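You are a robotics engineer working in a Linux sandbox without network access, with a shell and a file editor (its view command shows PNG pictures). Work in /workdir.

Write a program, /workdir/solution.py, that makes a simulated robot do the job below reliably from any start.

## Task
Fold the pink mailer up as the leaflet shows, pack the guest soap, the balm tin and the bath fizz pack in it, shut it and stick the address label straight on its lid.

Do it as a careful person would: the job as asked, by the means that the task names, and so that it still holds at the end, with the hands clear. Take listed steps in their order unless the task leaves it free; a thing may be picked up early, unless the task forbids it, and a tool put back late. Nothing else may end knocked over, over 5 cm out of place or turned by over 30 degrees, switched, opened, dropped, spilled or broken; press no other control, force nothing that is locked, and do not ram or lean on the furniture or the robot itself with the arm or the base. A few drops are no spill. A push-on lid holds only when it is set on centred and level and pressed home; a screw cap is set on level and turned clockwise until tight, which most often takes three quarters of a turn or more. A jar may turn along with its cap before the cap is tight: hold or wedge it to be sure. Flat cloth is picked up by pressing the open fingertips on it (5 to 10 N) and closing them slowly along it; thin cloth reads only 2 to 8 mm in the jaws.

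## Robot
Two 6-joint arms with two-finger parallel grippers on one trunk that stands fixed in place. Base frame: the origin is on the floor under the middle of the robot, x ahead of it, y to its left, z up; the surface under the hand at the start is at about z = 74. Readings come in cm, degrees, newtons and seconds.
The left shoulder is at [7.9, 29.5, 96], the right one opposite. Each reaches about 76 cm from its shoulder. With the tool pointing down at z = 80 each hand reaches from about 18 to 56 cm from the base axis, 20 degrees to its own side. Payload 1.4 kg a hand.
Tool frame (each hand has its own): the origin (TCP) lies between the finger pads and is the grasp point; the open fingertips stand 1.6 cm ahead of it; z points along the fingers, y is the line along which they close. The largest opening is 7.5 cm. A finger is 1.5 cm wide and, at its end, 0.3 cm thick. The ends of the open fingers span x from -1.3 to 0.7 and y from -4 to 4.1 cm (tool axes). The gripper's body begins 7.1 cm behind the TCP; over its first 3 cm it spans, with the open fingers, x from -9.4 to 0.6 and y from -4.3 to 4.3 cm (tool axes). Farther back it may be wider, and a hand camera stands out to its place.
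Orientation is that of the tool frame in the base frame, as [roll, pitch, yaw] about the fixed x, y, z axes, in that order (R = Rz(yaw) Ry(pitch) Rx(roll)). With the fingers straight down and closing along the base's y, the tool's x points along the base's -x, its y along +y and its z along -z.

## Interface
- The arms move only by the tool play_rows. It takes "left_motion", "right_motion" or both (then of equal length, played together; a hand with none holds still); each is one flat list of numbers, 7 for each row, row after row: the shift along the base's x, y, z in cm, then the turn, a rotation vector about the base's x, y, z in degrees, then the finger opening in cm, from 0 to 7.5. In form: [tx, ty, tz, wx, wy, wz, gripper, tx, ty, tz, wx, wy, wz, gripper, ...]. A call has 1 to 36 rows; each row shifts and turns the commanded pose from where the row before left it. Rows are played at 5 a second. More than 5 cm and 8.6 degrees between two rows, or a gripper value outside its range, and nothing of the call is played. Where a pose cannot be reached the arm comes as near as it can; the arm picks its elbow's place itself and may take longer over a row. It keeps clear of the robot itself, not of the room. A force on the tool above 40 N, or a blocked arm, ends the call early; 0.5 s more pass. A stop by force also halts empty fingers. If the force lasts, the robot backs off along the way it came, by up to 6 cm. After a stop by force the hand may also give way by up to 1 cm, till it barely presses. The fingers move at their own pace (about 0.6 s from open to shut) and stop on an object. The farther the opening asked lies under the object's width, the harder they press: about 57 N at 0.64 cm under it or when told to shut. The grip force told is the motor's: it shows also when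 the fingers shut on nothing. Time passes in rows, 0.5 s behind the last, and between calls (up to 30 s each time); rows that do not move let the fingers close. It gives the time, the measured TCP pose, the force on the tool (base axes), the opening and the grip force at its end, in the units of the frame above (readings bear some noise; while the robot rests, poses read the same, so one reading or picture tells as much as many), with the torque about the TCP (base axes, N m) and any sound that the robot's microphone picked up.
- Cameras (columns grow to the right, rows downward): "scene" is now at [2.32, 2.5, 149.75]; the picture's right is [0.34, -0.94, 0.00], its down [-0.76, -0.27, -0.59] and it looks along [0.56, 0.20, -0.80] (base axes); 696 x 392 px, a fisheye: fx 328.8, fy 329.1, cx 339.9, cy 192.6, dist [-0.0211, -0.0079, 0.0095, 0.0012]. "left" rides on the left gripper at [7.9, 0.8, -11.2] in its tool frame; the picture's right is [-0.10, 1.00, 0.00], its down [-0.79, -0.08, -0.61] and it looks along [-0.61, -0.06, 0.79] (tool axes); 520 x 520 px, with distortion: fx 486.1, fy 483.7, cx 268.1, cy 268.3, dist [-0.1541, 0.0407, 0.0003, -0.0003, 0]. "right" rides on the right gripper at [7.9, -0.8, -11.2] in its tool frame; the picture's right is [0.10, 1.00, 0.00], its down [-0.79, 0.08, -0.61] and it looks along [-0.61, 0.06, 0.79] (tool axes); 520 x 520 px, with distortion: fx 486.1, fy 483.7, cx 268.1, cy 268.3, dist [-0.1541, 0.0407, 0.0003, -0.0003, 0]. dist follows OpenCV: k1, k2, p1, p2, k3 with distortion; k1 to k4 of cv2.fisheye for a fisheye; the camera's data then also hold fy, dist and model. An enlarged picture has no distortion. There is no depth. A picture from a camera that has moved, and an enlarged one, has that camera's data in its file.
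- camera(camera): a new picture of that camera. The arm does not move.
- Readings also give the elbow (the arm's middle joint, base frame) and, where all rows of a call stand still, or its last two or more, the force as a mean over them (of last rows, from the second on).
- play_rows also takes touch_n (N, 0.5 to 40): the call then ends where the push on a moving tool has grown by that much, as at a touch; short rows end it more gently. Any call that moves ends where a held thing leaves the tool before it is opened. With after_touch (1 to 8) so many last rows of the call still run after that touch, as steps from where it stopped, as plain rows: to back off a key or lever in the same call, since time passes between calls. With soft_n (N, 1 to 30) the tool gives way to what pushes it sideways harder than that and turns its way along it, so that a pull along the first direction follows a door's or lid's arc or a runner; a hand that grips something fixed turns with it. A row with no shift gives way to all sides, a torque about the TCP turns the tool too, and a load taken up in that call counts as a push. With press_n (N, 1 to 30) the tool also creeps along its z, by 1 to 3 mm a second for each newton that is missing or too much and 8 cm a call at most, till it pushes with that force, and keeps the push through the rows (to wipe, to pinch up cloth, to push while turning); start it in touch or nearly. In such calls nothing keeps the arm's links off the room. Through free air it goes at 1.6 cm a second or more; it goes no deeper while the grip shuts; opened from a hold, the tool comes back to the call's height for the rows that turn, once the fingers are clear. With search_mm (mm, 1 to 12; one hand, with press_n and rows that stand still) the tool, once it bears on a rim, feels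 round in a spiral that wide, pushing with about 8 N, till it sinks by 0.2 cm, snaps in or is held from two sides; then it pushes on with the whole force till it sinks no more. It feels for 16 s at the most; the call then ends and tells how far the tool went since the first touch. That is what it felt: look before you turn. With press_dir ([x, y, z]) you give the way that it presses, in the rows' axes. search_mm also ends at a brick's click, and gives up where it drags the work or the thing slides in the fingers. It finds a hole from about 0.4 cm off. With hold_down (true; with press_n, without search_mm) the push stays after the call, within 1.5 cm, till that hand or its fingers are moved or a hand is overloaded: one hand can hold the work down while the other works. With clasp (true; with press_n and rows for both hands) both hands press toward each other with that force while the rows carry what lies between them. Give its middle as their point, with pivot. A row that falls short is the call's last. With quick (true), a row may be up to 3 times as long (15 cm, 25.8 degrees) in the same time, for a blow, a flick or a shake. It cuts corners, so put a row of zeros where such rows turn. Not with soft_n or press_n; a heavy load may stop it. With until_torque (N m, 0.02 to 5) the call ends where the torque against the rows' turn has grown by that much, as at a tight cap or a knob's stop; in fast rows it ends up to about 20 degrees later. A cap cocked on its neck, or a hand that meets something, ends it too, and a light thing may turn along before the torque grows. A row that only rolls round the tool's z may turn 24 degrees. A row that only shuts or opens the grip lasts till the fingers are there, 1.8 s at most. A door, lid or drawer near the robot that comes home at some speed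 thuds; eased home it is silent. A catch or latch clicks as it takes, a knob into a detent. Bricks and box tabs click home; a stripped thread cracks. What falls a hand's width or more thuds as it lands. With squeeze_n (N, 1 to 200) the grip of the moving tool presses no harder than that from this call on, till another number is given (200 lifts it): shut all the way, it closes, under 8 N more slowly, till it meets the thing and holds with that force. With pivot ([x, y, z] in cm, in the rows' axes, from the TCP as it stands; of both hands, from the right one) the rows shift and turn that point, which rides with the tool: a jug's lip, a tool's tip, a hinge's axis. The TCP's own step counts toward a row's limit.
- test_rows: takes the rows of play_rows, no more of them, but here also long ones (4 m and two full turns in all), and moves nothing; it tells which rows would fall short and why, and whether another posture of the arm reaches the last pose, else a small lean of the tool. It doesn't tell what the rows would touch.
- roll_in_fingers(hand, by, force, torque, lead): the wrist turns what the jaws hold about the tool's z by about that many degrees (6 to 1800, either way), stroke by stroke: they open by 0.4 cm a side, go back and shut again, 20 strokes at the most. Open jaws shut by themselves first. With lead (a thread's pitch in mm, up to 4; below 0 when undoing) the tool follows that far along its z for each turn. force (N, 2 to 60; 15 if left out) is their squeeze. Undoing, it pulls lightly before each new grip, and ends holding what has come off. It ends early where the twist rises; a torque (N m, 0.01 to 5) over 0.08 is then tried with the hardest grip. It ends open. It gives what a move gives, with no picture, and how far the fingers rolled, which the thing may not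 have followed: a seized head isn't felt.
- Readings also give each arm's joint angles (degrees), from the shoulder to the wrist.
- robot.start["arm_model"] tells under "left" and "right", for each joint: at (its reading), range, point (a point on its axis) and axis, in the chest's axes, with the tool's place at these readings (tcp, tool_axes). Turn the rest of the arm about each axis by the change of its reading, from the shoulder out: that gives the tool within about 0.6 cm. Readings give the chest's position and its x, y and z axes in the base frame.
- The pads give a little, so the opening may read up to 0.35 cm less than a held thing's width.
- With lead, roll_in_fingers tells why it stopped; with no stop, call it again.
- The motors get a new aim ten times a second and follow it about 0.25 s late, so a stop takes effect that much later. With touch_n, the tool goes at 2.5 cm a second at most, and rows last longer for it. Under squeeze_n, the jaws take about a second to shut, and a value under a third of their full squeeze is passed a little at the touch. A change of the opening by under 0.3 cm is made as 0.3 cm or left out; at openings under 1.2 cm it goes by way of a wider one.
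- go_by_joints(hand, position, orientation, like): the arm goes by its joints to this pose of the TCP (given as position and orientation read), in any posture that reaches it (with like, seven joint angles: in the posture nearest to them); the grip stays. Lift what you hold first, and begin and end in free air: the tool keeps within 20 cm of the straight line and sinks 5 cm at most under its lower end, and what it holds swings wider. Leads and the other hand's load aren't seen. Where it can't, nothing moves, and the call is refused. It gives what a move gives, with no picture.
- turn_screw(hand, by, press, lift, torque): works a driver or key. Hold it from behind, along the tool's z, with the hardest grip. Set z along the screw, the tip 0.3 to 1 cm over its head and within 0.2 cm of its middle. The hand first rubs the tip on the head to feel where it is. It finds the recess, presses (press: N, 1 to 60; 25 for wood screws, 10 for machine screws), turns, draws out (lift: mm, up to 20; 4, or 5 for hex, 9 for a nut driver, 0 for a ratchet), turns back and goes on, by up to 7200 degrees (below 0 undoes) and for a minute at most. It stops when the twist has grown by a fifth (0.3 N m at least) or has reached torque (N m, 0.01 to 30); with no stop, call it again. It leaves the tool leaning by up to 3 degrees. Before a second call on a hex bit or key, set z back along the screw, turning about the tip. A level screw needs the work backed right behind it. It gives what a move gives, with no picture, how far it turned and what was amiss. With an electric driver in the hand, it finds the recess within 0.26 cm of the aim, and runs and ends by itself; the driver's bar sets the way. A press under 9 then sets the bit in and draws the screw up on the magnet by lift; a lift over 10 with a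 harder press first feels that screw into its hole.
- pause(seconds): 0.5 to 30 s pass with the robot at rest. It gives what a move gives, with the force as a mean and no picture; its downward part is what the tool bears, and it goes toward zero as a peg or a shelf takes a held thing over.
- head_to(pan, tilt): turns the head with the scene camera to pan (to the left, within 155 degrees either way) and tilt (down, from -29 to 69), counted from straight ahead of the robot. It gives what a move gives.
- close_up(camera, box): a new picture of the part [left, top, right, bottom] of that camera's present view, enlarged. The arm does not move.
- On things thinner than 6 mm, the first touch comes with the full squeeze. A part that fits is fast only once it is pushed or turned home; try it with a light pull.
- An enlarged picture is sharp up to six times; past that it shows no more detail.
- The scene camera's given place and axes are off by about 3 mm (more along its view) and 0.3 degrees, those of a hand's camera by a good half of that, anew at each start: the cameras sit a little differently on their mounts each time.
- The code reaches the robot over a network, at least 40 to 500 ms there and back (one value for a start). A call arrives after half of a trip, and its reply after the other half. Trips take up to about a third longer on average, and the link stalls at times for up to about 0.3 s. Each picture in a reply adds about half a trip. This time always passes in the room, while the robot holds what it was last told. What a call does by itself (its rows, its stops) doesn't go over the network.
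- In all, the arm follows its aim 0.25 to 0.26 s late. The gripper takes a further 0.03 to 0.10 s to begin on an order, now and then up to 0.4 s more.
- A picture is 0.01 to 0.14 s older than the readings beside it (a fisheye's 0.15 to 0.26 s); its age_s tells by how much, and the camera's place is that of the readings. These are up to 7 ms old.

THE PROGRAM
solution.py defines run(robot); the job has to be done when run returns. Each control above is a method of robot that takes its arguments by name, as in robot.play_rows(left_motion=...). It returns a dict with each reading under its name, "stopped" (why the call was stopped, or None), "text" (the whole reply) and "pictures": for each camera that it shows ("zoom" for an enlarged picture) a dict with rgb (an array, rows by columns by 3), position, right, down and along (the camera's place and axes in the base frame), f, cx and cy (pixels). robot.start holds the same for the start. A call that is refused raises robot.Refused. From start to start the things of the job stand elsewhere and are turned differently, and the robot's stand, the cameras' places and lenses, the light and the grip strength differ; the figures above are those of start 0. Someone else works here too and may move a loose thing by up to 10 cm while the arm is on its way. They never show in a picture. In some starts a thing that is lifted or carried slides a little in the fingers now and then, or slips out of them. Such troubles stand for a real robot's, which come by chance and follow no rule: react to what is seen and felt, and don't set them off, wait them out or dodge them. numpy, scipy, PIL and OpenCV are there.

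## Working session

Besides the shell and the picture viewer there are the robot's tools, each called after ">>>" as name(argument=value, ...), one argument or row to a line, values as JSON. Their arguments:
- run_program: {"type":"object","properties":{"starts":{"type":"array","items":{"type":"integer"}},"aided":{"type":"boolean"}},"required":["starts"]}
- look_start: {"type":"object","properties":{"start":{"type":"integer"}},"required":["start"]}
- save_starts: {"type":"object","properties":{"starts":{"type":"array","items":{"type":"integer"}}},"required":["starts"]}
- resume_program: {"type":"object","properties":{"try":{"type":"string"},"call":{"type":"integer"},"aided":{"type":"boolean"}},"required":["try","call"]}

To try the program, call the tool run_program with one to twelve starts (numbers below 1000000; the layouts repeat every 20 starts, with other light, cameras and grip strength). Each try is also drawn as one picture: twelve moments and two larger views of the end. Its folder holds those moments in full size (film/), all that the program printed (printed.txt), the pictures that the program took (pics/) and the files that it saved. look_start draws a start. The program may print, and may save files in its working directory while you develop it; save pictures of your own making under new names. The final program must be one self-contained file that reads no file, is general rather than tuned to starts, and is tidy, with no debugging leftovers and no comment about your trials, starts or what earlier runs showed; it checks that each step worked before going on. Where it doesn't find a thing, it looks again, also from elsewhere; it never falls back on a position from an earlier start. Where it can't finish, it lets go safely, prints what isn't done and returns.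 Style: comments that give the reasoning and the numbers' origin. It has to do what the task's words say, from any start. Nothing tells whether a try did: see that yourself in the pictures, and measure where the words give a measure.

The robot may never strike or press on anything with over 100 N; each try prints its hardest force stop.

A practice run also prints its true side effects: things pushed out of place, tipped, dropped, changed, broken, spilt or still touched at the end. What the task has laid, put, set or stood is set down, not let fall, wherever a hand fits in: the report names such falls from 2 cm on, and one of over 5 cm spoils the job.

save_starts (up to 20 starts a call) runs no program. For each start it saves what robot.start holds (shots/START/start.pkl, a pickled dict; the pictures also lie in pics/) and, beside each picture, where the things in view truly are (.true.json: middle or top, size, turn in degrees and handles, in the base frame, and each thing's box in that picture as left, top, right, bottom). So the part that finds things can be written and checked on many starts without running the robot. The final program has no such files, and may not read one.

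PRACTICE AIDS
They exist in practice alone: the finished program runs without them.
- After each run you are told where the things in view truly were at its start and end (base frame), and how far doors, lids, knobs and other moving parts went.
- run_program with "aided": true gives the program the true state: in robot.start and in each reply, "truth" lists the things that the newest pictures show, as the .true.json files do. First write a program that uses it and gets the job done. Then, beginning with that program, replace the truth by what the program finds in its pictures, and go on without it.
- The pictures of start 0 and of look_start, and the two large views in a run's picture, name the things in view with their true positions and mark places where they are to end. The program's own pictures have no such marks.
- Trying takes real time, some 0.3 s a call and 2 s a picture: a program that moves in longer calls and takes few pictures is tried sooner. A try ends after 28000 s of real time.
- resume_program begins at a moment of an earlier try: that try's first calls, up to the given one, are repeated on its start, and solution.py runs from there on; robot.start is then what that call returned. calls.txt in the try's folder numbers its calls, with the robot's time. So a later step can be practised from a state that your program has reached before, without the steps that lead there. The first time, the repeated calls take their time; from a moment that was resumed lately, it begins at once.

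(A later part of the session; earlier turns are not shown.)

>>> run_program(
  starts=[22,26,30,32,35,24,34,38,36,20],
  aided=true,
)

```text
start 22: the program ran to its end; ended at 1108 s after 437 calls; force stops 0; side effects: child tee was pushed out of place; picture: runs/119_start22/film.png
truly, at the start (base frame, cm): pink mailer middle [45.6, -5.5, 74.2], turned -87.0 degrees; guest soap middle [43.8, 33.9, 75.9], turned -94.0 degrees; pink mailer inside top [46.0, -5.5, 74.3], turned -87.0 degrees; balm tin middle [51.6, 33.3, 75.8], turned -94.0 degrees; bath fizz pack middle [59.4, 32.7, 76.0], turned -94.0 degrees; address label middle [48.0, -34.4, 81.5], turned -65.0 degrees; label feeder middle [51.4, -32.7, 77.7], turned -65.0 degrees; pink mailer right inner wall middle [46.6, -22.9, 74.2], turned to -0.0 degrees (shut 90.0, open 0.0); pink mailer right wall top middle [46.4, -20.0, 74.2], turned to -0.0 degrees (shut 90.0, open 0.0); pink mailer right front ear middle [38.1, -16.9, 74.2], turned to 0.0 degrees (shut 90.0, open 0.0); gift board middle [51.6, 33.3, 74.4], turned -94.0 degrees; pink mailer right outer wall middle [46.3, -17.0, 74.2], turned to 0.0 degrees (shut 90.0, open 0.0); pink mailer right back ear middle [54.4, -16.0, 74.2], turned to -0.0 degrees (shut 90.0, open 0.0)
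truly, at the end (base frame, cm): pink mailer middle [49.0, 3.5, 74.1], turned -88.0 degrees; address label middle [49.1, 1.1, 79.4], turned -88.0 degrees; label feeder middle [51.4, -32.7, 77.7], turned -65.0 degrees
truly, parts that move: pink mailer right inner wall turns from 90 (shut) to 0 (open) degrees: -0 at the start, -0.5 to 104.9 on the way, 97.1 at the end; pink mailer right wall top turns from 90 (shut) to 0 (open) degrees: -0 at the start, -0.7 to 99.3 on the way, 82 at the end; pink mailer right front ear turns from 90 (shut) to 0 (open) degrees: 0 at the start, -35.6 to 172 on the way, 89.5 at the end; pink mailer right outer wall turns from 90 (shut) to 0 (open) degrees: 0 at the start, -1.4 to 90.5 on the way, 89.5 at the end; pink mailer right back ear turns from 90 (shut) to 0 (open) degrees: -0 at the start, -0 to 168.5 on the way, 89.5 at the end; pink mailer front wall turns from 90 (shut) to 0 (open) degrees: 0.1 at the start, -0 to 148.6 on the way, 89.2 at the end; pink mailer left front ear turns from 90 (shut) to 0 (open) degrees: 0.3 at the start, -35.6 to 168.9 on the way, 89.5 at the end; pink mailer back wall turns from 90 (shut) to 0 (open) degrees: 0.3 at the start, -0 to 91.4 on the way, 91.3 at the end

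start 26: the program ran to its end; ended at 1045 s after 431 calls; force stops 0; side effects: none; picture: runs/119_start26/film.png
truly, at the start (base frame, cm): pink mailer middle [23.5, 8.1, 74.1], turned -57.0 degrees; guest soap middle [22.4, 47.4, 75.9], turned -150.0 degrees; pink mailer inside top [23.8, 8.3, 74.3], turned -57.0 degrees; balm tin middle [26.3, 40.7, 75.8], turned -150.0 degrees; bath fizz pack middle [30.3, 34.0, 76.0], turned -150.0 degrees; address label middle [23.6, -27.4, 81.5], turned -115.0 degrees; pink mailer right outer wall middle [29.8, -1.6, 74.1], turned to -0.0 degrees (shut 90.0, open 0.0); gift board middle [26.3, 40.7, 74.4], turned -150.0 degrees; pink mailer back wall middle [30.5, 12.6, 74.1], turned to -0.0 degrees (shut 90.0, open 0.0); pink mailer right wall top middle [31.4, -4.1, 74.1], turned to 0.0 degrees (shut 90.0, open 0.0); pink mailer right back ear middle [36.3, 3.3, 74.1], turned to 0.0 degrees (shut 90.0, open 0.0); pink mailer front wall middle [16.6, 3.5, 74.1], turned to 0.0 degrees (shut 90.0, open 0.0); pink mailer right front ear middle [22.6, -5.6, 74.1], turned to -0.0 degrees (shut 90.0, open 0.0); pink mailer right inner wall middle [33.0, -6.6, 74.1], turned to 0.0 degrees (shut 90.0, open 0.0); pink mailer left outer wall middle [17.2, 17.7, 74.1], turned to -0.0 degrees (shut 90.0, open 0.0); pink mailer right lid wing middle [42.6, 9.0, 74.1], turned to 0.0 degrees (shut 90.0, open 0.0)
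truly, at the end (base frame, cm): pink mailer middle [44.2, 2.9, 74.1], turned -75.0 degrees; address label middle [44.8, 1.1, 79.4], turned -75.0 degrees; label feeder middle [27.0, -29.0, 77.7], turned -115.0 degrees; mailer leaflet middle [59.9, 34.4, 87.3], turned -75.0 degrees; pink mailer left wall top middle [42.0, 11.1, 79.5], turned to 82.1 degrees (shut 90.0, open 0.0); pink mailer left front ear middle [38.9, 10.3, 76.7], turned to 89.5 degrees (shut 90.0, open 0.0); pink mailer left outer wall middle [41.9, 11.4, 76.8], turned to 89.5 degrees (shut 90.0, open 0.0); folded blue t-shirt middle [61.7, -37.5, 77.1], turned -89.0 degrees; pink mailer left inner wall middle [42.1, 10.7, 76.9], turned to 97.0 degrees (shut 90.0, open 0.0); pink mailer left lid wing middle [42.2, 10.3, 77.3], turned to 88.8 degrees (shut 90.0, open 0.0)
truly, parts that move: pink mailer right outer wall turns from 90 (shut) to 0 (open) degrees: -0 at the start, -1.3 to 90.5 on the way, 89.5 at the end; pink mailer back wall turns from 90 (shut) to 0 (open) degrees: -0 at the start, -0 to 91.4 on the way, 91.3 at the end; pink mailer right wall top turns from 90 (shut) to 0 (open) degrees: 0 at the start, -0.4 to 99.5 on the way, 82.8 at the end; pink mailer right back ear turns from 90 (shut) to 0 (open) degrees: 0 at the start, 0 to 172 on the way, 89.5 at the end; pink mailer front wall turns from 90 (shut) to 0 (open) degrees: 0 at the start, 0 to 149.7 on the way, 89.2 at the end; pink mailer right front ear turns from 90 (shut) to 0 (open) degrees: -0 at the start, -39.9 to 170.7 on the way, 89.5 at the end; pink mailer right inner wall turns from 90 (shut) to 0 (open) degrees: 0 at the start, -0.2 to 101.8 on the way, 96.4 at the end; pink mailer left outer wall turns from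 90 (shut) to 0 (open) degrees: -0 at the start, -0 to 90.5 on the way, 89.5 at the end

start 30: the program ran to its end; ended at 864 s after 409 calls; force stops 0; side effects: none; picture: runs/119_start30/film.png
truly, at the start (base frame, cm): pink mailer middle [33.3, 0.8, 74.1], turned -117.0 degrees; guest soap middle [58.3, 33.1, 75.9], turned 93.0 degrees; pink mailer inside top [33.6, 0.6, 74.3], turned -117.0 degrees; balm tin middle [50.5, 32.8, 75.8], turned 93.0 degrees; bath fizz pack middle [42.7, 32.5, 76.0], turned 93.0 degrees; address label middle [38.2, -34.5, 81.5], turned -54.0 degrees; pink mailer right outer wall middle [28.1, -9.5, 74.1], turned to -0.0 degrees (shut 90.0, open 0.0); pink mailer right front ear middle [21.0, -5.3, 74.1], turned to -0.0 degrees (shut 90.0, open 0.0); pink mailer left inner wall middle [41.1, 16.3, 74.1], turned to 0.0 degrees (shut 90.0, open 0.0); pink mailer right wall top middle [26.8, -12.2, 74.1], turned to 0.0 degrees (shut 90.0, open 0.0); pink mailer front wall middle [25.9, 4.5, 74.1], turned to 0.0 degrees (shut 90.0, open 0.0); pink mailer left wall top middle [39.8, 13.7, 74.1], turned to 0.0 degrees (shut 90.0, open 0.0); pink mailer left front ear middle [30.9, 14.2, 74.1], turned to -0.0 degrees (shut 90.0, open 0.0); pink mailer right inner wall middle [25.4, -14.8, 74.1], turned to 0.0 degrees (shut 90.0, open 0.0); pink mailer left outer wall middle [38.5, 11.0, 74.1], turned to -0.0 degrees (shut 90.0, open 0.0); pink mailer right back ear middle [35.6, -12.7, 74.1], turned to 0.0 degrees (shut 90.0, open 0.0)
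truly, at the end (base frame, cm): pink mailer middle [49.3, 3.7, 74.1], turned -89.0 degrees; address label middle [49.1, 1.8, 79.4], turned -89.0 degrees; label feeder middle [41.2, -32.2, 77.7], turned -54.0 degrees
truly, parts that move: pink mailer right outer wall turns from 90 (shut) to 0 (open) degrees: -0 at the start, -1 to 90.5 on the way, 89.5 at the end; pink mailer right front ear turns from 90 (shut) to 0 (open) degrees: -0 at the start, -27.9 to 171.3 on the way, 89.5 at the end; pink mailer left inner wall turns from 90 (shut) to 0 (open) degrees: 0 at the start, 0 to 106 on the way, 98 at the end; pink mailer right wall top turns from 90 (shut) to 0 (open) degrees: 0 at the start, -0.4 to 98.6 on the way, 82.2 at the end; pink mailer front wall turns from 90 (shut) to 0 (open) degrees: 0 at the start, 0 to 146.5 on the way, 89.2 at the end; pink mailer left wall top turns from 90 (shut) to 0 (open) degrees: 0 at the start, -0.1 to 99.3 on the way, 81.1 at the end; pink mailer left front ear turns from 90 (shut) to 0 (open) degrees: -0 at the start, -27.9 to 169.7 on the way, 89.5 at the end; pink mailer right inner wall turns from 90 (shut) to 0 (open) degrees: 0 at the start, -0.3 to 104.7 on the way, 96.9 at the end

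start 32: the program ran to its end; ended at 890 s after 384 calls; force stops 0; side effects: none; picture: runs/119_start32/film.png
truly, at the start (base frame, cm): pink mailer middle [28.5, 4.5, 74.1], turned -94.0 degrees; guest soap middle [41.2, 49.1, 75.9], turned 137.0 degrees; pink mailer inside top [28.9, 4.5, 74.3], turned -94.0 degrees; balm tin middle [35.9, 43.3, 75.8], turned 137.0 degrees; bath fizz pack middle [30.7, 37.6, 76.0], turned 137.0 degrees; address label middle [32.2, -29.0, 81.5], turned -70.0 degrees; pink mailer right outer wall middle [27.8, -7.0, 74.1], turned to -0.0 degrees (shut 90.0, open 0.0); pink mailer right front ear middle [19.7, -5.9, 74.1], turned to -0.0 degrees (shut 90.0, open 0.0); pink mailer right wall top middle [27.6, -10.0, 74.1], turned to 0.0 degrees (shut 90.0, open 0.0); pink mailer front wall middle [20.3, 5.0, 74.1], turned to 0.0 degrees (shut 90.0, open 0.0); pink mailer right back ear middle [36.0, -7.0, 74.1], turned to 0.0 degrees (shut 90.0, open 0.0); pink mailer back wall middle [36.8, 4.0, 74.1], turned to -0.0 degrees (shut 90.0, open 0.0); pink mailer right inner wall middle [27.4, -12.9, 74.1], turned to 0.0 degrees (shut 90.0, open 0.0); pink mailer left outer wall middle [29.3, 16.0, 74.1], turned to -0.0 degrees (shut 90.0, open 0.0); pink mailer left front ear middle [21.1, 16.0, 74.1], turned to -0.0 degrees (shut 90.0, open 0.0); pink mailer right lid wing middle [44.5, -6.2, 74.1], turned to 0.0 degrees (shut 90.0, open 0.0)
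truly, at the end (base frame, cm): pink mailer middle [48.4, 3.3, 74.1], turned -89.0 degrees; address label middle [48.3, 1.2, 79.4], turned -89.0 degrees; label feeder middle [35.8, -27.7, 77.7], turned -70.0 degrees; mailer leaflet middle [66.9, 38.1, 87.3], turned -91.0 degrees; pink mailer left front ear middle [45.0, 11.7, 76.7], turned to 89.5 degrees (shut 90.0, open 0.0); pink mailer left wall top middle [48.2, 11.8, 79.5], turned to 82.5 degrees (shut 90.0, open 0.0)
truly, parts that move: pink mailer right outer wall turns from 90 (shut) to 0 (open) degrees: -0 at the start, -1.3 to 90.5 on the way, 89.5 at the end; pink mailer right front ear turns from 90 (shut) to 0 (open) degrees: -0 at the start, -25.8 to 172 on the way, 89.5 at the end; pink mailer right wall top turns from 90 (shut) to 0 (open) degrees: 0 at the start, -0.4 to 98.4 on the way, 82.3 at the end; pink mailer front wall turns from 90 (shut) to 0 (open) degrees: 0 at the start, 0 to 145.5 on the way, 89.3 at the end; pink mailer right back ear turns from 90 (shut) to 0 (open) degrees: 0 at the start, 0 to 172 on the way, 89.5 at the end; pink mailer back wall turns from 90 (shut) to 0 (open) degrees: -0 at the start, -0 to 91.3 on the way, 91.2 at the end; pink mailer right inner wall turns from 90 (shut) to 0 (open) degrees: 0 at the start, -0.2 to 100.8 on the way, 96.9 at the end; pink mailer left outer wall turns from 90 (shut) to 0 (open) degrees: -0 at the start, -0.7 to 90.5 on the way, 89.5 at the end

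start 35: the program ran to its end; ended at 877 s after 393 calls; force stops 0; side effects: none; picture: runs/119_start35/film.png
truly, at the start (base frame, cm): pink mailer middle [36.5, 9.5, 74.1], turned -104.0 degrees; guest soap middle [56.3, 47.4, 75.9], turned 117.0 degrees; pink mailer inside top [36.9, 9.4, 74.3], turned -104.0 degrees; balm tin middle [49.3, 43.9, 75.8], turned 117.0 degrees; bath fizz pack middle [42.3, 40.4, 76.0], turned 117.0 degrees; pink mailer right front ear middle [25.9, 0.9, 74.1], turned to -0.0 degrees (shut 90.0, open 0.0); pink mailer right outer wall middle [33.7, -1.6, 74.1], turned to -0.0 degrees (shut 90.0, open 0.0); pink mailer right wall top middle [32.9, -4.5, 74.1], turned to 0.0 degrees (shut 90.0, open 0.0); pink mailer right inner wall middle [32.2, -7.3, 74.1], turned to 0.0 degrees (shut 90.0, open 0.0); pink mailer front wall middle [28.5, 11.6, 74.1], turned to 0.0 degrees (shut 90.0, open 0.0); pink mailer right back ear middle [41.7, -3.1, 74.1], turned to 0.0 degrees (shut 90.0, open 0.0); pink mailer back wall middle [44.5, 7.5, 74.1], turned to -0.0 degrees (shut 90.0, open 0.0); pink mailer left front ear middle [31.2, 22.2, 74.1], turned to -0.0 degrees (shut 90.0, open 0.0); pink mailer right lid wing middle [50.2, -3.9, 74.1], turned to 0.0 degrees (shut 90.0, open 0.0); pink mailer left outer wall middle [39.3, 20.7, 74.1], turned to -0.0 degrees (shut 90.0, open 0.0); pink mailer lid middle [52.4, 5.5, 74.1], turned to -0.0 degrees (shut 90.0, open 0.0)
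truly, at the end (base frame, cm): pink mailer middle [49.7, 2.3, 74.1], turned -90.0 degrees; balm tin middle [48.5, 0.3, 75.3], turned 110.0 degrees; bath fizz pack middle [50.7, 5.8, 75.5], turned -180.0 degrees; address label middle [48.4, -28.3, 81.5], turned -63.0 degrees; label feeder middle [51.8, -26.6, 77.7], turned -63.0 degrees
truly, parts that move: pink mailer right front ear turns from 90 (shut) to 0 (open) degrees: -0 at the start, -26.8 to 166.9 on the way, 89.5 at the end; pink mailer right outer wall turns from 90 (shut) to 0 (open) degrees: -0 at the start, -1.2 to 90.5 on the way, 89.5 at the end; pink mailer right wall top turns from 90 (shut) to 0 (open) degrees: 0 at the start, -0.5 to 99 on the way, 82.8 at the end; pink mailer right inner wall turns from 90 (shut) to 0 (open) degrees: 0 at the start, -0.4 to 104 on the way, 96.4 at the end; pink mailer front wall turns from 90 (shut) to 0 (open) degrees: 0 at the start, 0 to 145.9 on the way, 89.7 at the end; pink mailer right back ear turns from 90 (shut) to 0 (open) degrees: 0 at the start, 0 to 172 on the way, 89.5 at the end; pink mailer back wall turns from 90 (shut) to 0 (open) degrees: -0 at the start, -0 to 91.3 on the way, 91.3 at the end; pink mailer left front ear turns from 90 (shut) to 0 (open) degrees: -0 at the start, -22.6 to 169.6 on the way, 89.5 at the end

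start 24: the program ran to its end; ended at 953 s after 421 calls; force stops 0; side effects: none; picture: runs/119_start24/film.png
truly, at the start (base frame, cm): pink mailer middle [32.5, -13.1, 74.1], turned -60.0 degrees; guest soap middle [52.5, 33.3, 75.9], turned 112.0 degrees; pink mailer inside top [32.8, -12.9, 74.3], turned -60.0 degrees; balm tin middle [45.3, 30.4, 75.8], turned 112.0 degrees; bath fizz pack middle [38.0, 27.5, 76.0], turned 112.0 degrees; address label middle [42.0, -45.1, 81.5], turned -84.0 degrees; pink mailer front wall middle [25.3, -17.2, 74.1], turned to 0.0 degrees (shut 90.0, open 0.0); pink mailer left back ear middle [34.1, 0.5, 74.1], turned to 0.0 degrees (shut 90.0, open 0.0); pink mailer left inner wall middle [23.8, 2.0, 74.1], turned to 0.0 degrees (shut 90.0, open 0.0); pink mailer back wall middle [39.7, -9.0, 74.1], turned to -0.0 degrees (shut 90.0, open 0.0); pink mailer left wall top middle [25.2, -0.6, 74.1], turned to 0.0 degrees (shut 90.0, open 0.0); pink mailer left lid wing middle [42.0, 3.5, 74.1], turned to 0.0 degrees (shut 90.0, open 0.0); pink mailer left outer wall middle [26.7, -3.1, 74.1], turned to -0.0 degrees (shut 90.0, open 0.0); pink mailer right outer wall middle [38.2, -23.1, 74.1], turned to -0.0 degrees (shut 90.0, open 0.0); pink mailer left front ear middle [19.9, -7.7, 74.1], turned to -0.0 degrees (shut 90.0, open 0.0); pink mailer right front ear middle [30.9, -26.7, 74.1], turned to -0.0 degrees (shut 90.0, open 0.0)
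truly, at the end (base frame, cm): pink mailer middle [45.1, 0.0, 74.1], turned -74.0 degrees; address label middle [45.5, -2.1, 79.4], turned -75.0 degrees; label feeder middle [45.8, -44.6, 77.7], turned -84.0 degrees
truly, parts that move: pink mailer front wall turns from 90 (shut) to 0 (open) degrees: 0 at the start, 0 to 141.3 on the way, 89.2 at the end; pink mailer left back ear turns from 90 (shut) to 0 (open) degrees: 0 at the start, 0 to 168.7 on the way, 89.5 at the end; pink mailer left inner wall turns from 90 (shut) to 0 (open) degrees: 0 at the start, 0 to 96.2 on the way, 94.1 at the end; pink mailer back wall turns from 90 (shut) to 0 (open) degrees: -0 at the start, -0 to 91.4 on the way, 91.2 at the end; pink mailer left wall top turns from 90 (shut) to 0 (open) degrees: 0 at the start, 0 to 99.1 on the way, 85.1 at the end; pink mailer left lid wing turns from 90 (shut) to 0 (open) degrees: 0 at the start, 0 to 145.1 on the way, 88.8 at the end; pink mailer left outer wall turns from 90 (shut) to 0 (open) degrees: -0 at the start, -0.7 to 90.5 on the way, 89.5 at the end; pink mailer right outer wall turns from 90 (shut) to 0 (open) degrees: -0 at the start, -1.2 to 90.5 on the way, 89.5 at the end

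start 34: the program ran to its end; ended at 1025 s after 407 calls; force stops 0; side effects: none; picture: runs/119_start34/film.png
truly, at the start (base frame, cm): pink mailer middle [32.1, -3.3, 74.1], turned -94.0 degrees; guest soap middle [59.0, 26.4, 75.9], turned 124.0 degrees; pink mailer inside top [32.5, -3.3, 74.3], turned -94.0 degrees; balm tin middle [52.5, 22.0, 75.8], turned 124.0 degrees; bath fizz pack middle [46.0, 17.6, 76.0], turned 124.0 degrees; address label middle [44.8, -42.7, 81.5], turned -93.0 degrees; pink mailer right outer wall middle [31.2, -14.8, 74.1], turned to -0.0 degrees (shut 90.0, open 0.0); pink mailer right wall top middle [31.0, -17.8, 74.1], turned to 0.0 degrees (shut 90.0, open 0.0); pink mailer right back ear middle [39.4, -14.9, 74.1], turned to 0.0 degrees (shut 90.0, open 0.0); pink mailer right front ear middle [23.1, -13.6, 74.1], turned to -0.0 degrees (shut 90.0, open 0.0); pink mailer right inner wall middle [30.7, -20.7, 74.1], turned to 0.0 degrees (shut 90.0, open 0.0); pink mailer back wall middle [40.4, -4.0, 74.1], turned to -0.0 degrees (shut 90.0, open 0.0); pink mailer front wall middle [23.9, -2.7, 74.1], turned to 0.0 degrees (shut 90.0, open 0.0); pink mailer right lid wing middle [47.9, -14.2, 74.1], turned to 0.0 degrees (shut 90.0, open 0.0); pink mailer lid middle [48.5, -4.6, 74.1], turned to -0.0 degrees (shut 90.0, open 0.0); pink mailer left outer wall middle [33.0, 8.2, 74.1], turned to -0.0 degrees (shut 90.0, open 0.0)
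truly, at the end (base frame, cm): pink mailer middle [46.9, -1.4, 74.1], turned -76.0 degrees; address label middle [47.0, -3.1, 79.4], turned -76.0 degrees; label feeder middle [48.6, -42.9, 77.7], turned -93.0 degrees; gift board middle [52.5, 22.0, 74.4], turned 124.0 degrees
truly, parts that move: pink mailer right outer wall turns from 90 (shut) to 0 (open) degrees: -0 at the start, -0.6 to 90.5 on the way, 89.5 at the end; pink mailer right wall top turns from 90 (shut) to 0 (open) degrees: 0 at the start, -0.1 to 98.5 on the way, 82 at the end; pink mailer right back ear turns from 90 (shut) to 0 (open) degrees: 0 at the start, 0 to 169.2 on the way, 89.5 at the end; pink mailer right front ear turns from 90 (shut) to 0 (open) degrees: -0 at the start, -21.4 to 167 on the way, 89.5 at the end; pink mailer right inner wall turns from 90 (shut) to 0 (open) degrees: 0 at the start, -0.1 to 101.6 on the way, 97.1 at the end; pink mailer back wall turns from 90 (shut) to 0 (open) degrees: -0 at the start, -0 to 91.4 on the way, 91.2 at the end; pink mailer front wall turns from 90 (shut) to 0 (open) degrees: 0 at the start, 0 to 143.9 on the way, 89.3 at the end; pink mailer right lid wing turns from 90 (shut) to 0 (open) degrees: 0 at the start, -0.1 to 145.3 on the way, 88.8 at the end

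start 38: the program ran to its end; ended at 934 s after 452 calls; force stops 0; side effects: none; picture: runs/119_start38/film.png
truly, at the start (base frame, cm): pink mailer middle [32.5, -9.6, 74.1], turned -64.0 degrees; guest soap middle [35.2, 19.8, 75.9], turned -41.0 degrees; pink mailer inside top [32.8, -9.5, 74.3], turned -64.0 degrees; balm tin middle [40.3, 25.7, 75.8], turned -41.0 degrees; bath fizz pack middle [45.4, 31.6, 76.0], turned -41.0 degrees; address label middle [42.5, -37.9, 81.5], turned -119.0 degrees; pink mailer front wall middle [25.1, -13.3, 74.1], turned to 0.0 degrees (shut 90.0, open 0.0); pink mailer right outer wall middle [37.6, -19.9, 74.1], turned to -0.0 degrees (shut 90.0, open 0.0); pink mailer right front ear middle [30.1, -23.1, 74.1], turned to -0.0 degrees (shut 90.0, open 0.0); pink mailer back wall middle [39.9, -5.9, 74.1], turned to -0.0 degrees (shut 90.0, open 0.0); pink mailer right wall top middle [38.9, -22.6, 74.1], turned to 0.0 degrees (shut 90.0, open 0.0); pink mailer left outer wall middle [27.4, 0.7, 74.1], turned to -0.0 degrees (shut 90.0, open 0.0); pink mailer left front ear middle [20.3, -3.5, 74.1], turned to -0.0 degrees (shut 90.0, open 0.0); pink mailer right back ear middle [44.7, -15.8, 74.1], turned to 0.0 degrees (shut 90.0, open 0.0); pink mailer right inner wall middle [40.2, -25.2, 74.1], turned to 0.0 degrees (shut 90.0, open 0.0); pink mailer left wall top middle [26.0, 3.3, 74.1], turned to 0.0 degrees (shut 90.0, open 0.0)
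truly, at the end (base frame, cm): pink mailer middle [48.4, 3.5, 74.1], turned -88.0 degrees; address label middle [48.6, 1.6, 79.4], turned -87.0 degrees; label feeder middle [45.8, -39.7, 77.7], turned -119.0 degrees; gift board middle [40.3, 25.9, 74.4], turned -41.0 degrees; pink mailer left front ear middle [44.8, 11.9, 76.7], turned to 89.5 degrees (shut 90.0, open 0.0); pink mailer left wall top middle [48.0, 12.0, 79.5], turned to 82.6 degrees (shut 90.0, open 0.0)
truly, parts that move: pink mailer front wall turns from 90 (shut) to 0 (open) degrees: 0 at the start, 0 to 144.1 on the way, 89.1 at the end; pink mailer right outer wall turns from 90 (shut) to 0 (open) degrees: -0 at the start, -0.1 to 90.5 on the way, 89.5 at the end; pink mailer right front ear turns from 90 (shut) to 0 (open) degrees: -0 at the start, -21.9 to 167.6 on the way, 89.5 at the end; pink mailer back wall turns from 90 (shut) to 0 (open) degrees: -0 at the start, -0 to 91.4 on the way, 91.3 at the end; pink mailer right wall top turns from 90 (shut) to 0 (open) degrees: 0 at the start, 0 to 99.3 on the way, 80.8 at the end; pink mailer left outer wall turns from 90 (shut) to 0 (open) degrees: -0 at the start, -0.9 to 90.5 on the way, 89.5 at the end; pink mailer left front ear turns from 90 (shut) to 0 (open) degrees: -0 at the start, -21.8 to 168.8 on the way, 89.5 at the end; pink mailer right back ear turns from 90 (shut) to 0 (open) degrees: 0 at the start, 0 to 168.3 on the way, 89.5 at the end

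start 36: the program ran to its end; ended at 978 s after 444 calls; force stops 1, the hardest at 40 N; side effects: none; picture: runs/119_start36/film.png
truly, at the start (base frame, cm): pink mailer middle [28.2, -8.1, 74.1], turned -84.0 degrees; guest soap middle [35.2, 32.8, 75.9], turned -104.0 degrees; pink mailer inside top [28.6, -8.0, 74.3], turned -84.0 degrees; balm tin middle [42.7, 30.9, 75.8], turned -104.0 degrees; bath fizz pack middle [50.3, 28.9, 76.0], turned -104.0 degrees; address label middle [28.2, -41.9, 81.5], turned -64.0 degrees; pink mailer front wall middle [20.0, -9.0, 74.1], turned to 0.0 degrees (shut 90.0, open 0.0); pink mailer left outer wall middle [26.9, 3.3, 74.1], turned to -0.0 degrees (shut 90.0, open 0.0); pink mailer back wall middle [36.5, -7.2, 74.1], turned to -0.0 degrees (shut 90.0, open 0.0); pink mailer left front ear middle [18.9, 1.9, 74.1], turned to -0.0 degrees (shut 90.0, open 0.0); pink mailer left wall top middle [26.6, 6.3, 74.1], turned to 0.0 degrees (shut 90.0, open 0.0); pink mailer left back ear middle [35.1, 3.7, 74.1], turned to 0.0 degrees (shut 90.0, open 0.0); pink mailer right outer wall middle [29.5, -19.5, 74.1], turned to -0.0 degrees (shut 90.0, open 0.0); pink mailer right front ear middle [21.3, -19.9, 74.1], turned to -0.0 degrees (shut 90.0, open 0.0); pink mailer left inner wall middle [26.3, 9.2, 74.1], turned to 0.0 degrees (shut 90.0, open 0.0); pink mailer right back ear middle [37.6, -18.1, 74.1], turned to 0.0 degrees (shut 90.0, open 0.0)
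truly, at the end (base frame, cm): pink mailer middle [47.5, 3.7, 74.1], turned -87.0 degrees; address label middle [46.8, 1.6, 79.4], turned -89.0 degrees; label feeder middle [31.6, -40.2, 77.7], turned -64.0 degrees; pink mailer left front ear middle [43.9, 12.0, 76.7], turned to 89.5 degrees (shut 90.0, open 0.0); pink mailer left wall top middle [47.1, 12.2, 79.5], turned to 81.1 degrees (shut 90.0, open 0.0)
truly, parts that move: pink mailer front wall turns from 90 (shut) to 0 (open) degrees: 0 at the start, 0 to 160.1 on the way, 89.2 at the end; pink mailer left outer wall turns from 90 (shut) to 0 (open) degrees: -0 at the start, -1.1 to 90.5 on the way, 89.5 at the end; pink mailer back wall turns from 90 (shut) to 0 (open) degrees: -0 at the start, -0 to 91.4 on the way, 91.2 at the end; pink mailer left front ear turns from 90 (shut) to 0 (open) degrees: -0 at the start, -75.9 to 165.5 on the way, 89.5 at the end; pink mailer left wall top turns from 90 (shut) to 0 (open) degrees: 0 at the start, -0.6 to 99.3 on the way, 81.1 at the end; pink mailer left back ear turns from 90 (shut) to 0 (open) degrees: 0 at the start, 0 to 172 on the way, 89.5 at the end; pink mailer right outer wall turns from 90 (shut) to 0 (open) degrees: -0 at the start, -1.1 to 90.5 on the way, 89.5 at the end; pink mailer right front ear turns from 90 (shut) to 0 (open) degrees: -0 at the start, -75.9 to 164.5 on the way, 89.5 at the end

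start 20: the program ran to its end; ended at 890 s after 392 calls; force stops 0; side effects: none; picture: runs/119_start20/film.png
truly, at the start (base frame, cm): pink mailer middle [34.4, -7.5, 74.1], turned -92.0 degrees; guest soap middle [44.9, 43.3, 75.9], turned -178.0 degrees; pink mailer inside top [34.8, -7.5, 74.3], turned -92.0 degrees; balm tin middle [45.1, 35.5, 75.8], turned -178.0 degrees; bath fizz pack middle [45.4, 27.7, 76.0], turned -178.0 degrees; address label middle [45.2, -35.6, 81.5], turned -78.0 degrees; gift board middle [45.1, 35.5, 74.4], turned -178.0 degrees; pink mailer front wall middle [26.2, -7.2, 74.1], turned to 0.0 degrees (shut 90.0, open 0.0); pink mailer left inner wall middle [35.1, 9.9, 74.1], turned to 0.0 degrees (shut 90.0, open 0.0); pink mailer right front ear middle [25.9, -18.1, 74.1], turned to -0.0 degrees (shut 90.0, open 0.0); pink mailer left front ear middle [26.7, 3.8, 74.1], turned to -0.0 degrees (shut 90.0, open 0.0); pink mailer left wall top middle [35.0, 7.0, 74.1], turned to 0.0 degrees (shut 90.0, open 0.0); pink mailer right outer wall middle [34.0, -19.0, 74.1], turned to -0.0 degrees (shut 90.0, open 0.0); pink mailer left outer wall middle [34.9, 4.0, 74.1], turned to -0.0 degrees (shut 90.0, open 0.0); pink mailer right wall top middle [33.9, -22.0, 74.1], turned to 0.0 degrees (shut 90.0, open 0.0); pink mailer back wall middle [42.8, -7.8, 74.1], turned to -0.0 degrees (shut 90.0, open 0.0)
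truly, at the end (base frame, cm): pink mailer middle [48.8, 3.5, 74.1], turned -88.0 degrees; address label middle [48.9, 1.0, 79.4], turned -91.0 degrees; label feeder middle [48.9, -34.8, 77.7], turned -78.0 degrees; pink mailer left front ear middle [45.3, 11.8, 76.7], turned to 89.5 degrees (shut 90.0, open 0.0)
truly, parts that move: pink mailer front wall turns from 90 (shut) to 0 (open) degrees: 0 at the start, 0 to 147.4 on the way, 89.3 at the end; pink mailer left inner wall turns from 90 (shut) to 0 (open) degrees: 0 at the start, -0.1 to 108.6 on the way, 97.4 at the end; pink mailer right front ear turns from 90 (shut) to 0 (open) degrees: -0 at the start, -30.1 to 170.3 on the way, 89.5 at the end; pink mailer left front ear turns from 90 (shut) to 0 (open) degrees: -0 at the start, -35.7 to 168.1 on the way, 89.5 at the end; pink mailer left wall top turns from 90 (shut) to 0 (open) degrees: 0 at the start, -0.2 to 99.2 on the way, 81.8 at the end; pink mailer right outer wall turns from 90 (shut) to 0 (open) degrees: -0 at the start, -0 to 90.5 on the way, 89.5 at the end; pink mailer left outer wall turns from 90 (shut) to 0 (open) degrees: -0 at the start, -0.9 to 90.5 on the way, 89.5 at the end; pink mailer right wall top turns from 90 (shut) to 0 (open) degrees: 0 at the start, 0 to 98.7 on the way, 81.1 at the end
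```

```bash
cd /workdir && ./S 119 | grep -v SEE | cut -c1-220 | head -300
```

```text
#### 119_start20 <prepare 42> <back_ears 103 LBe89 RBe88> <front 171 B34 F78 LFe86 RFe89> <walls 244 B89 F88> <pack_all 292> <wings 344 Lw84 Rw84> 
  lid 90
 <lid 365 Lw89 Lid91 Rw89 flap88> <label 391>
#### 119_start22 <prepare 42> <back_ears 141 LBe91 RBe92> 
 <front 216 B38 F78 LFe88 RFe90> <walls 291 B88 F89> 
  route left 14.0 -1.2
 <pack_all 339> <wings 389 Lw84 Rw84> 
  lid 90
 <lid 410 Lw89 Lid91 flap88> <label 436>
#### 119_start24 <prepare 42> <back_ears 103 LBe88 RBe90> <front 171 B34 F74 LFe88 RFe87> <walls 247 B89 F88> <pack_all 295> <wings 345 Lw84 Rw84> 
  Mishap while trying to shut the lid: the fingers are not astride the lid's end.
  Mishap while trying to shut the lid: the fingers are not astride the lid's end.
  lid 90
 <lid 394 Lw89 Lid91 Rw89 flap88> <label 420>
#### 119_start26 <prepare 40> <back_ears 102 LBe90 RBe90> 
 <front 180 B40 F78 LFe84 RFe88> <walls 249 B89 F89 LFe90> <pack_all 299> <wings 349 Lw85 Rw84> 
  Mishap while trying to shut the lid: the fingers are not astride the lid's end.
  lid 90
 <lid 384 Lid91 flap88> 
  Mishap while trying to stick the label on: the right hand cannot reach [43.6  2.  86.6].
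  !! 417 ['right hand out of reach, approached as far as the arm can: row 2 (row 2: the arm would meet the other arm; short by 0.5 cm and 0.0 degrees)']
  Mishap while trying to stick the label on: a move ended early: the arm would meet the other arm.
  !! 420 ['right hand out of reach, approached as far as the arm can: row 4 (row 4: the arm would meet the other arm; short by 0.4 cm and 0.0 degrees)']
  The right hand was held up on its way back: a move ended early: the arm would meet the other arm.
 <label 430>
#### 119_start30 <prepare 42> <back_ears 103 LBe87 RBe88> <front 170 B32 F78 LFe86 RFe88> <walls 262 B88 F89> <pack_all 312> <wings 362 Lw84 Rw85> 
  lid 90
 <lid 382 Lw89 Lid91 flap88> <label 408>
#### 119_start32 <prepare 42> <back_ears 84 LBe89 RBe89> 
 <front 168 B41 F78 LFe84 RFe89> <walls 235 B88 F88 LFe90> 
  route left 14.0 -0.5
 <pack_all 285> <wings 335 Lw84 Rw84> 
  lid 87
 <lid 357 Lw89 Lid91 Rw89 flap88> <label 383>
#### 119_start34 <prepare 42> <back_ears 85 LBe90 RBe89> 
 <front 171 B41 F77 LFe90 RFe86> <walls 242 B89 F89> <pack_all 292> <wings 342 Lw84 Rw85> 
  Mishap while trying to shut the lid: the fingers are not astride the lid's end.
  lid 90
 <lid 380 Lw89 Lid91 flap88> <label 406>
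#### 119_start35 <prepare 42> <back_ears 102 LBe89 RBe89> <front 184 B40 F77 LFe87 RFe86> <walls 257 B89 F89> 
  route left 14.0 -1.2
 <pack_all 305> <wings 355 Lw84 Rw85> 
  lid 54
  Mishap while trying to shut the lid: the right hand cannot reach [38.  -2.5 85.9].
  lid 54
  Mishap while trying to shut the lid: the right hand cannot reach [38.  -2.5 85.9].
  lid 54
  Mishap while trying to shut the lid: the right hand cannot reach [38.  -2.5 85.9].
  lid 54
  <run_path>.Failed: could not shut the lid lid until

#### 119_start36 <prepare 42> <back_ears 103 LBe89 RBe88> <front 187 B33 F81 LFe85 RFe84> 
  !! 191 ['stopped in row 31 (right hand): the force on the tool passed its limit at 40 N
  Mishap while trying to stand the front wall up: a move ended early: stopped in row 31 (right hand): the force on the tool passed its limit at 40 N
 <walls 262 B88 F88 LFe90 RFe90> <pack_all 310> <wings 360 Lw84 Rw84> 
  Mishap while trying to shut the lid: the fingers are not astride the lid's end.
  Mishap while trying to shut the lid: the tuck has not bent.
  Mishap while trying to shut the lid: the tuck has not bent.
  lid 90
 <lid 417 Lw89 Lid91 flap88> <label 443>
#### 119_start38 <prepare 42> <back_ears 93 LBe88 RBe87> <front 170 B38 F78 LFe86 RFe85> 
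  !! 200 ['left hand out of reach, approached as far as the arm can: row 1 (row 1: the arm would meet the other arm; short by 0.9 cm and 6.0 degrees)']
  Mishap while trying to roll the left wall: a move ended early: the arm would meet the other arm.
  !! 211 ['the left forearm leant on something, up to 6 N']
  !! 212 ['left hand out of reach, approached as far as the arm can: row 1 (row 1: the arm would meet the other arm; short by 1.9 cm and 3.0 degrees)', 'the left forearm le
  Mishap while trying to roll the left wall: a move ended early: the arm would meet the other arm.
  !! 214 ['left hand out of reach, approached as far as the arm can: row 4 (row 4: the arm would meet the other arm; short by 2.7 cm and 0.0 degrees)']
  The left hand was held up on its way back: a move ended early: the arm would meet the other arm.
  !! 217 ['left hand out of reach, approached as far as the arm can: row 1 (row 1: the arm would meet the other arm; short by 0.4 cm and 1.0 degrees)']
  The left hand was held up on its way back: a move ended early: the arm would meet the other arm.
  route left 14.0 -0.1
  !! 221 ['left hand out of reach, approached as far as the arm can: row 10 (row 10: the arm would meet the other arm; short by 1.0 cm and 0.0 degrees)']
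  Mishap while trying to roll the left wall: a move ended early: the arm would meet the other arm.
  Mishap while trying to roll the side walls: could not roll the left wall.
 <walls 288 B90 F88 RFe90> 
  !! 301 ['stopped in row 1 (left hand): the held thing left the tool; the commanded pose is now the measured one']
  Mishap while trying to pack the guest soap: a move ended early: stopped in row 1 (left hand): the held thing left the tool; the commanded pose is now the measured one.
 <pack_all 353> <wings 403 Lw82 Rw84> 
  lid 90
 <lid 424 Lw89 Lid91 flap88> <label 450>
```

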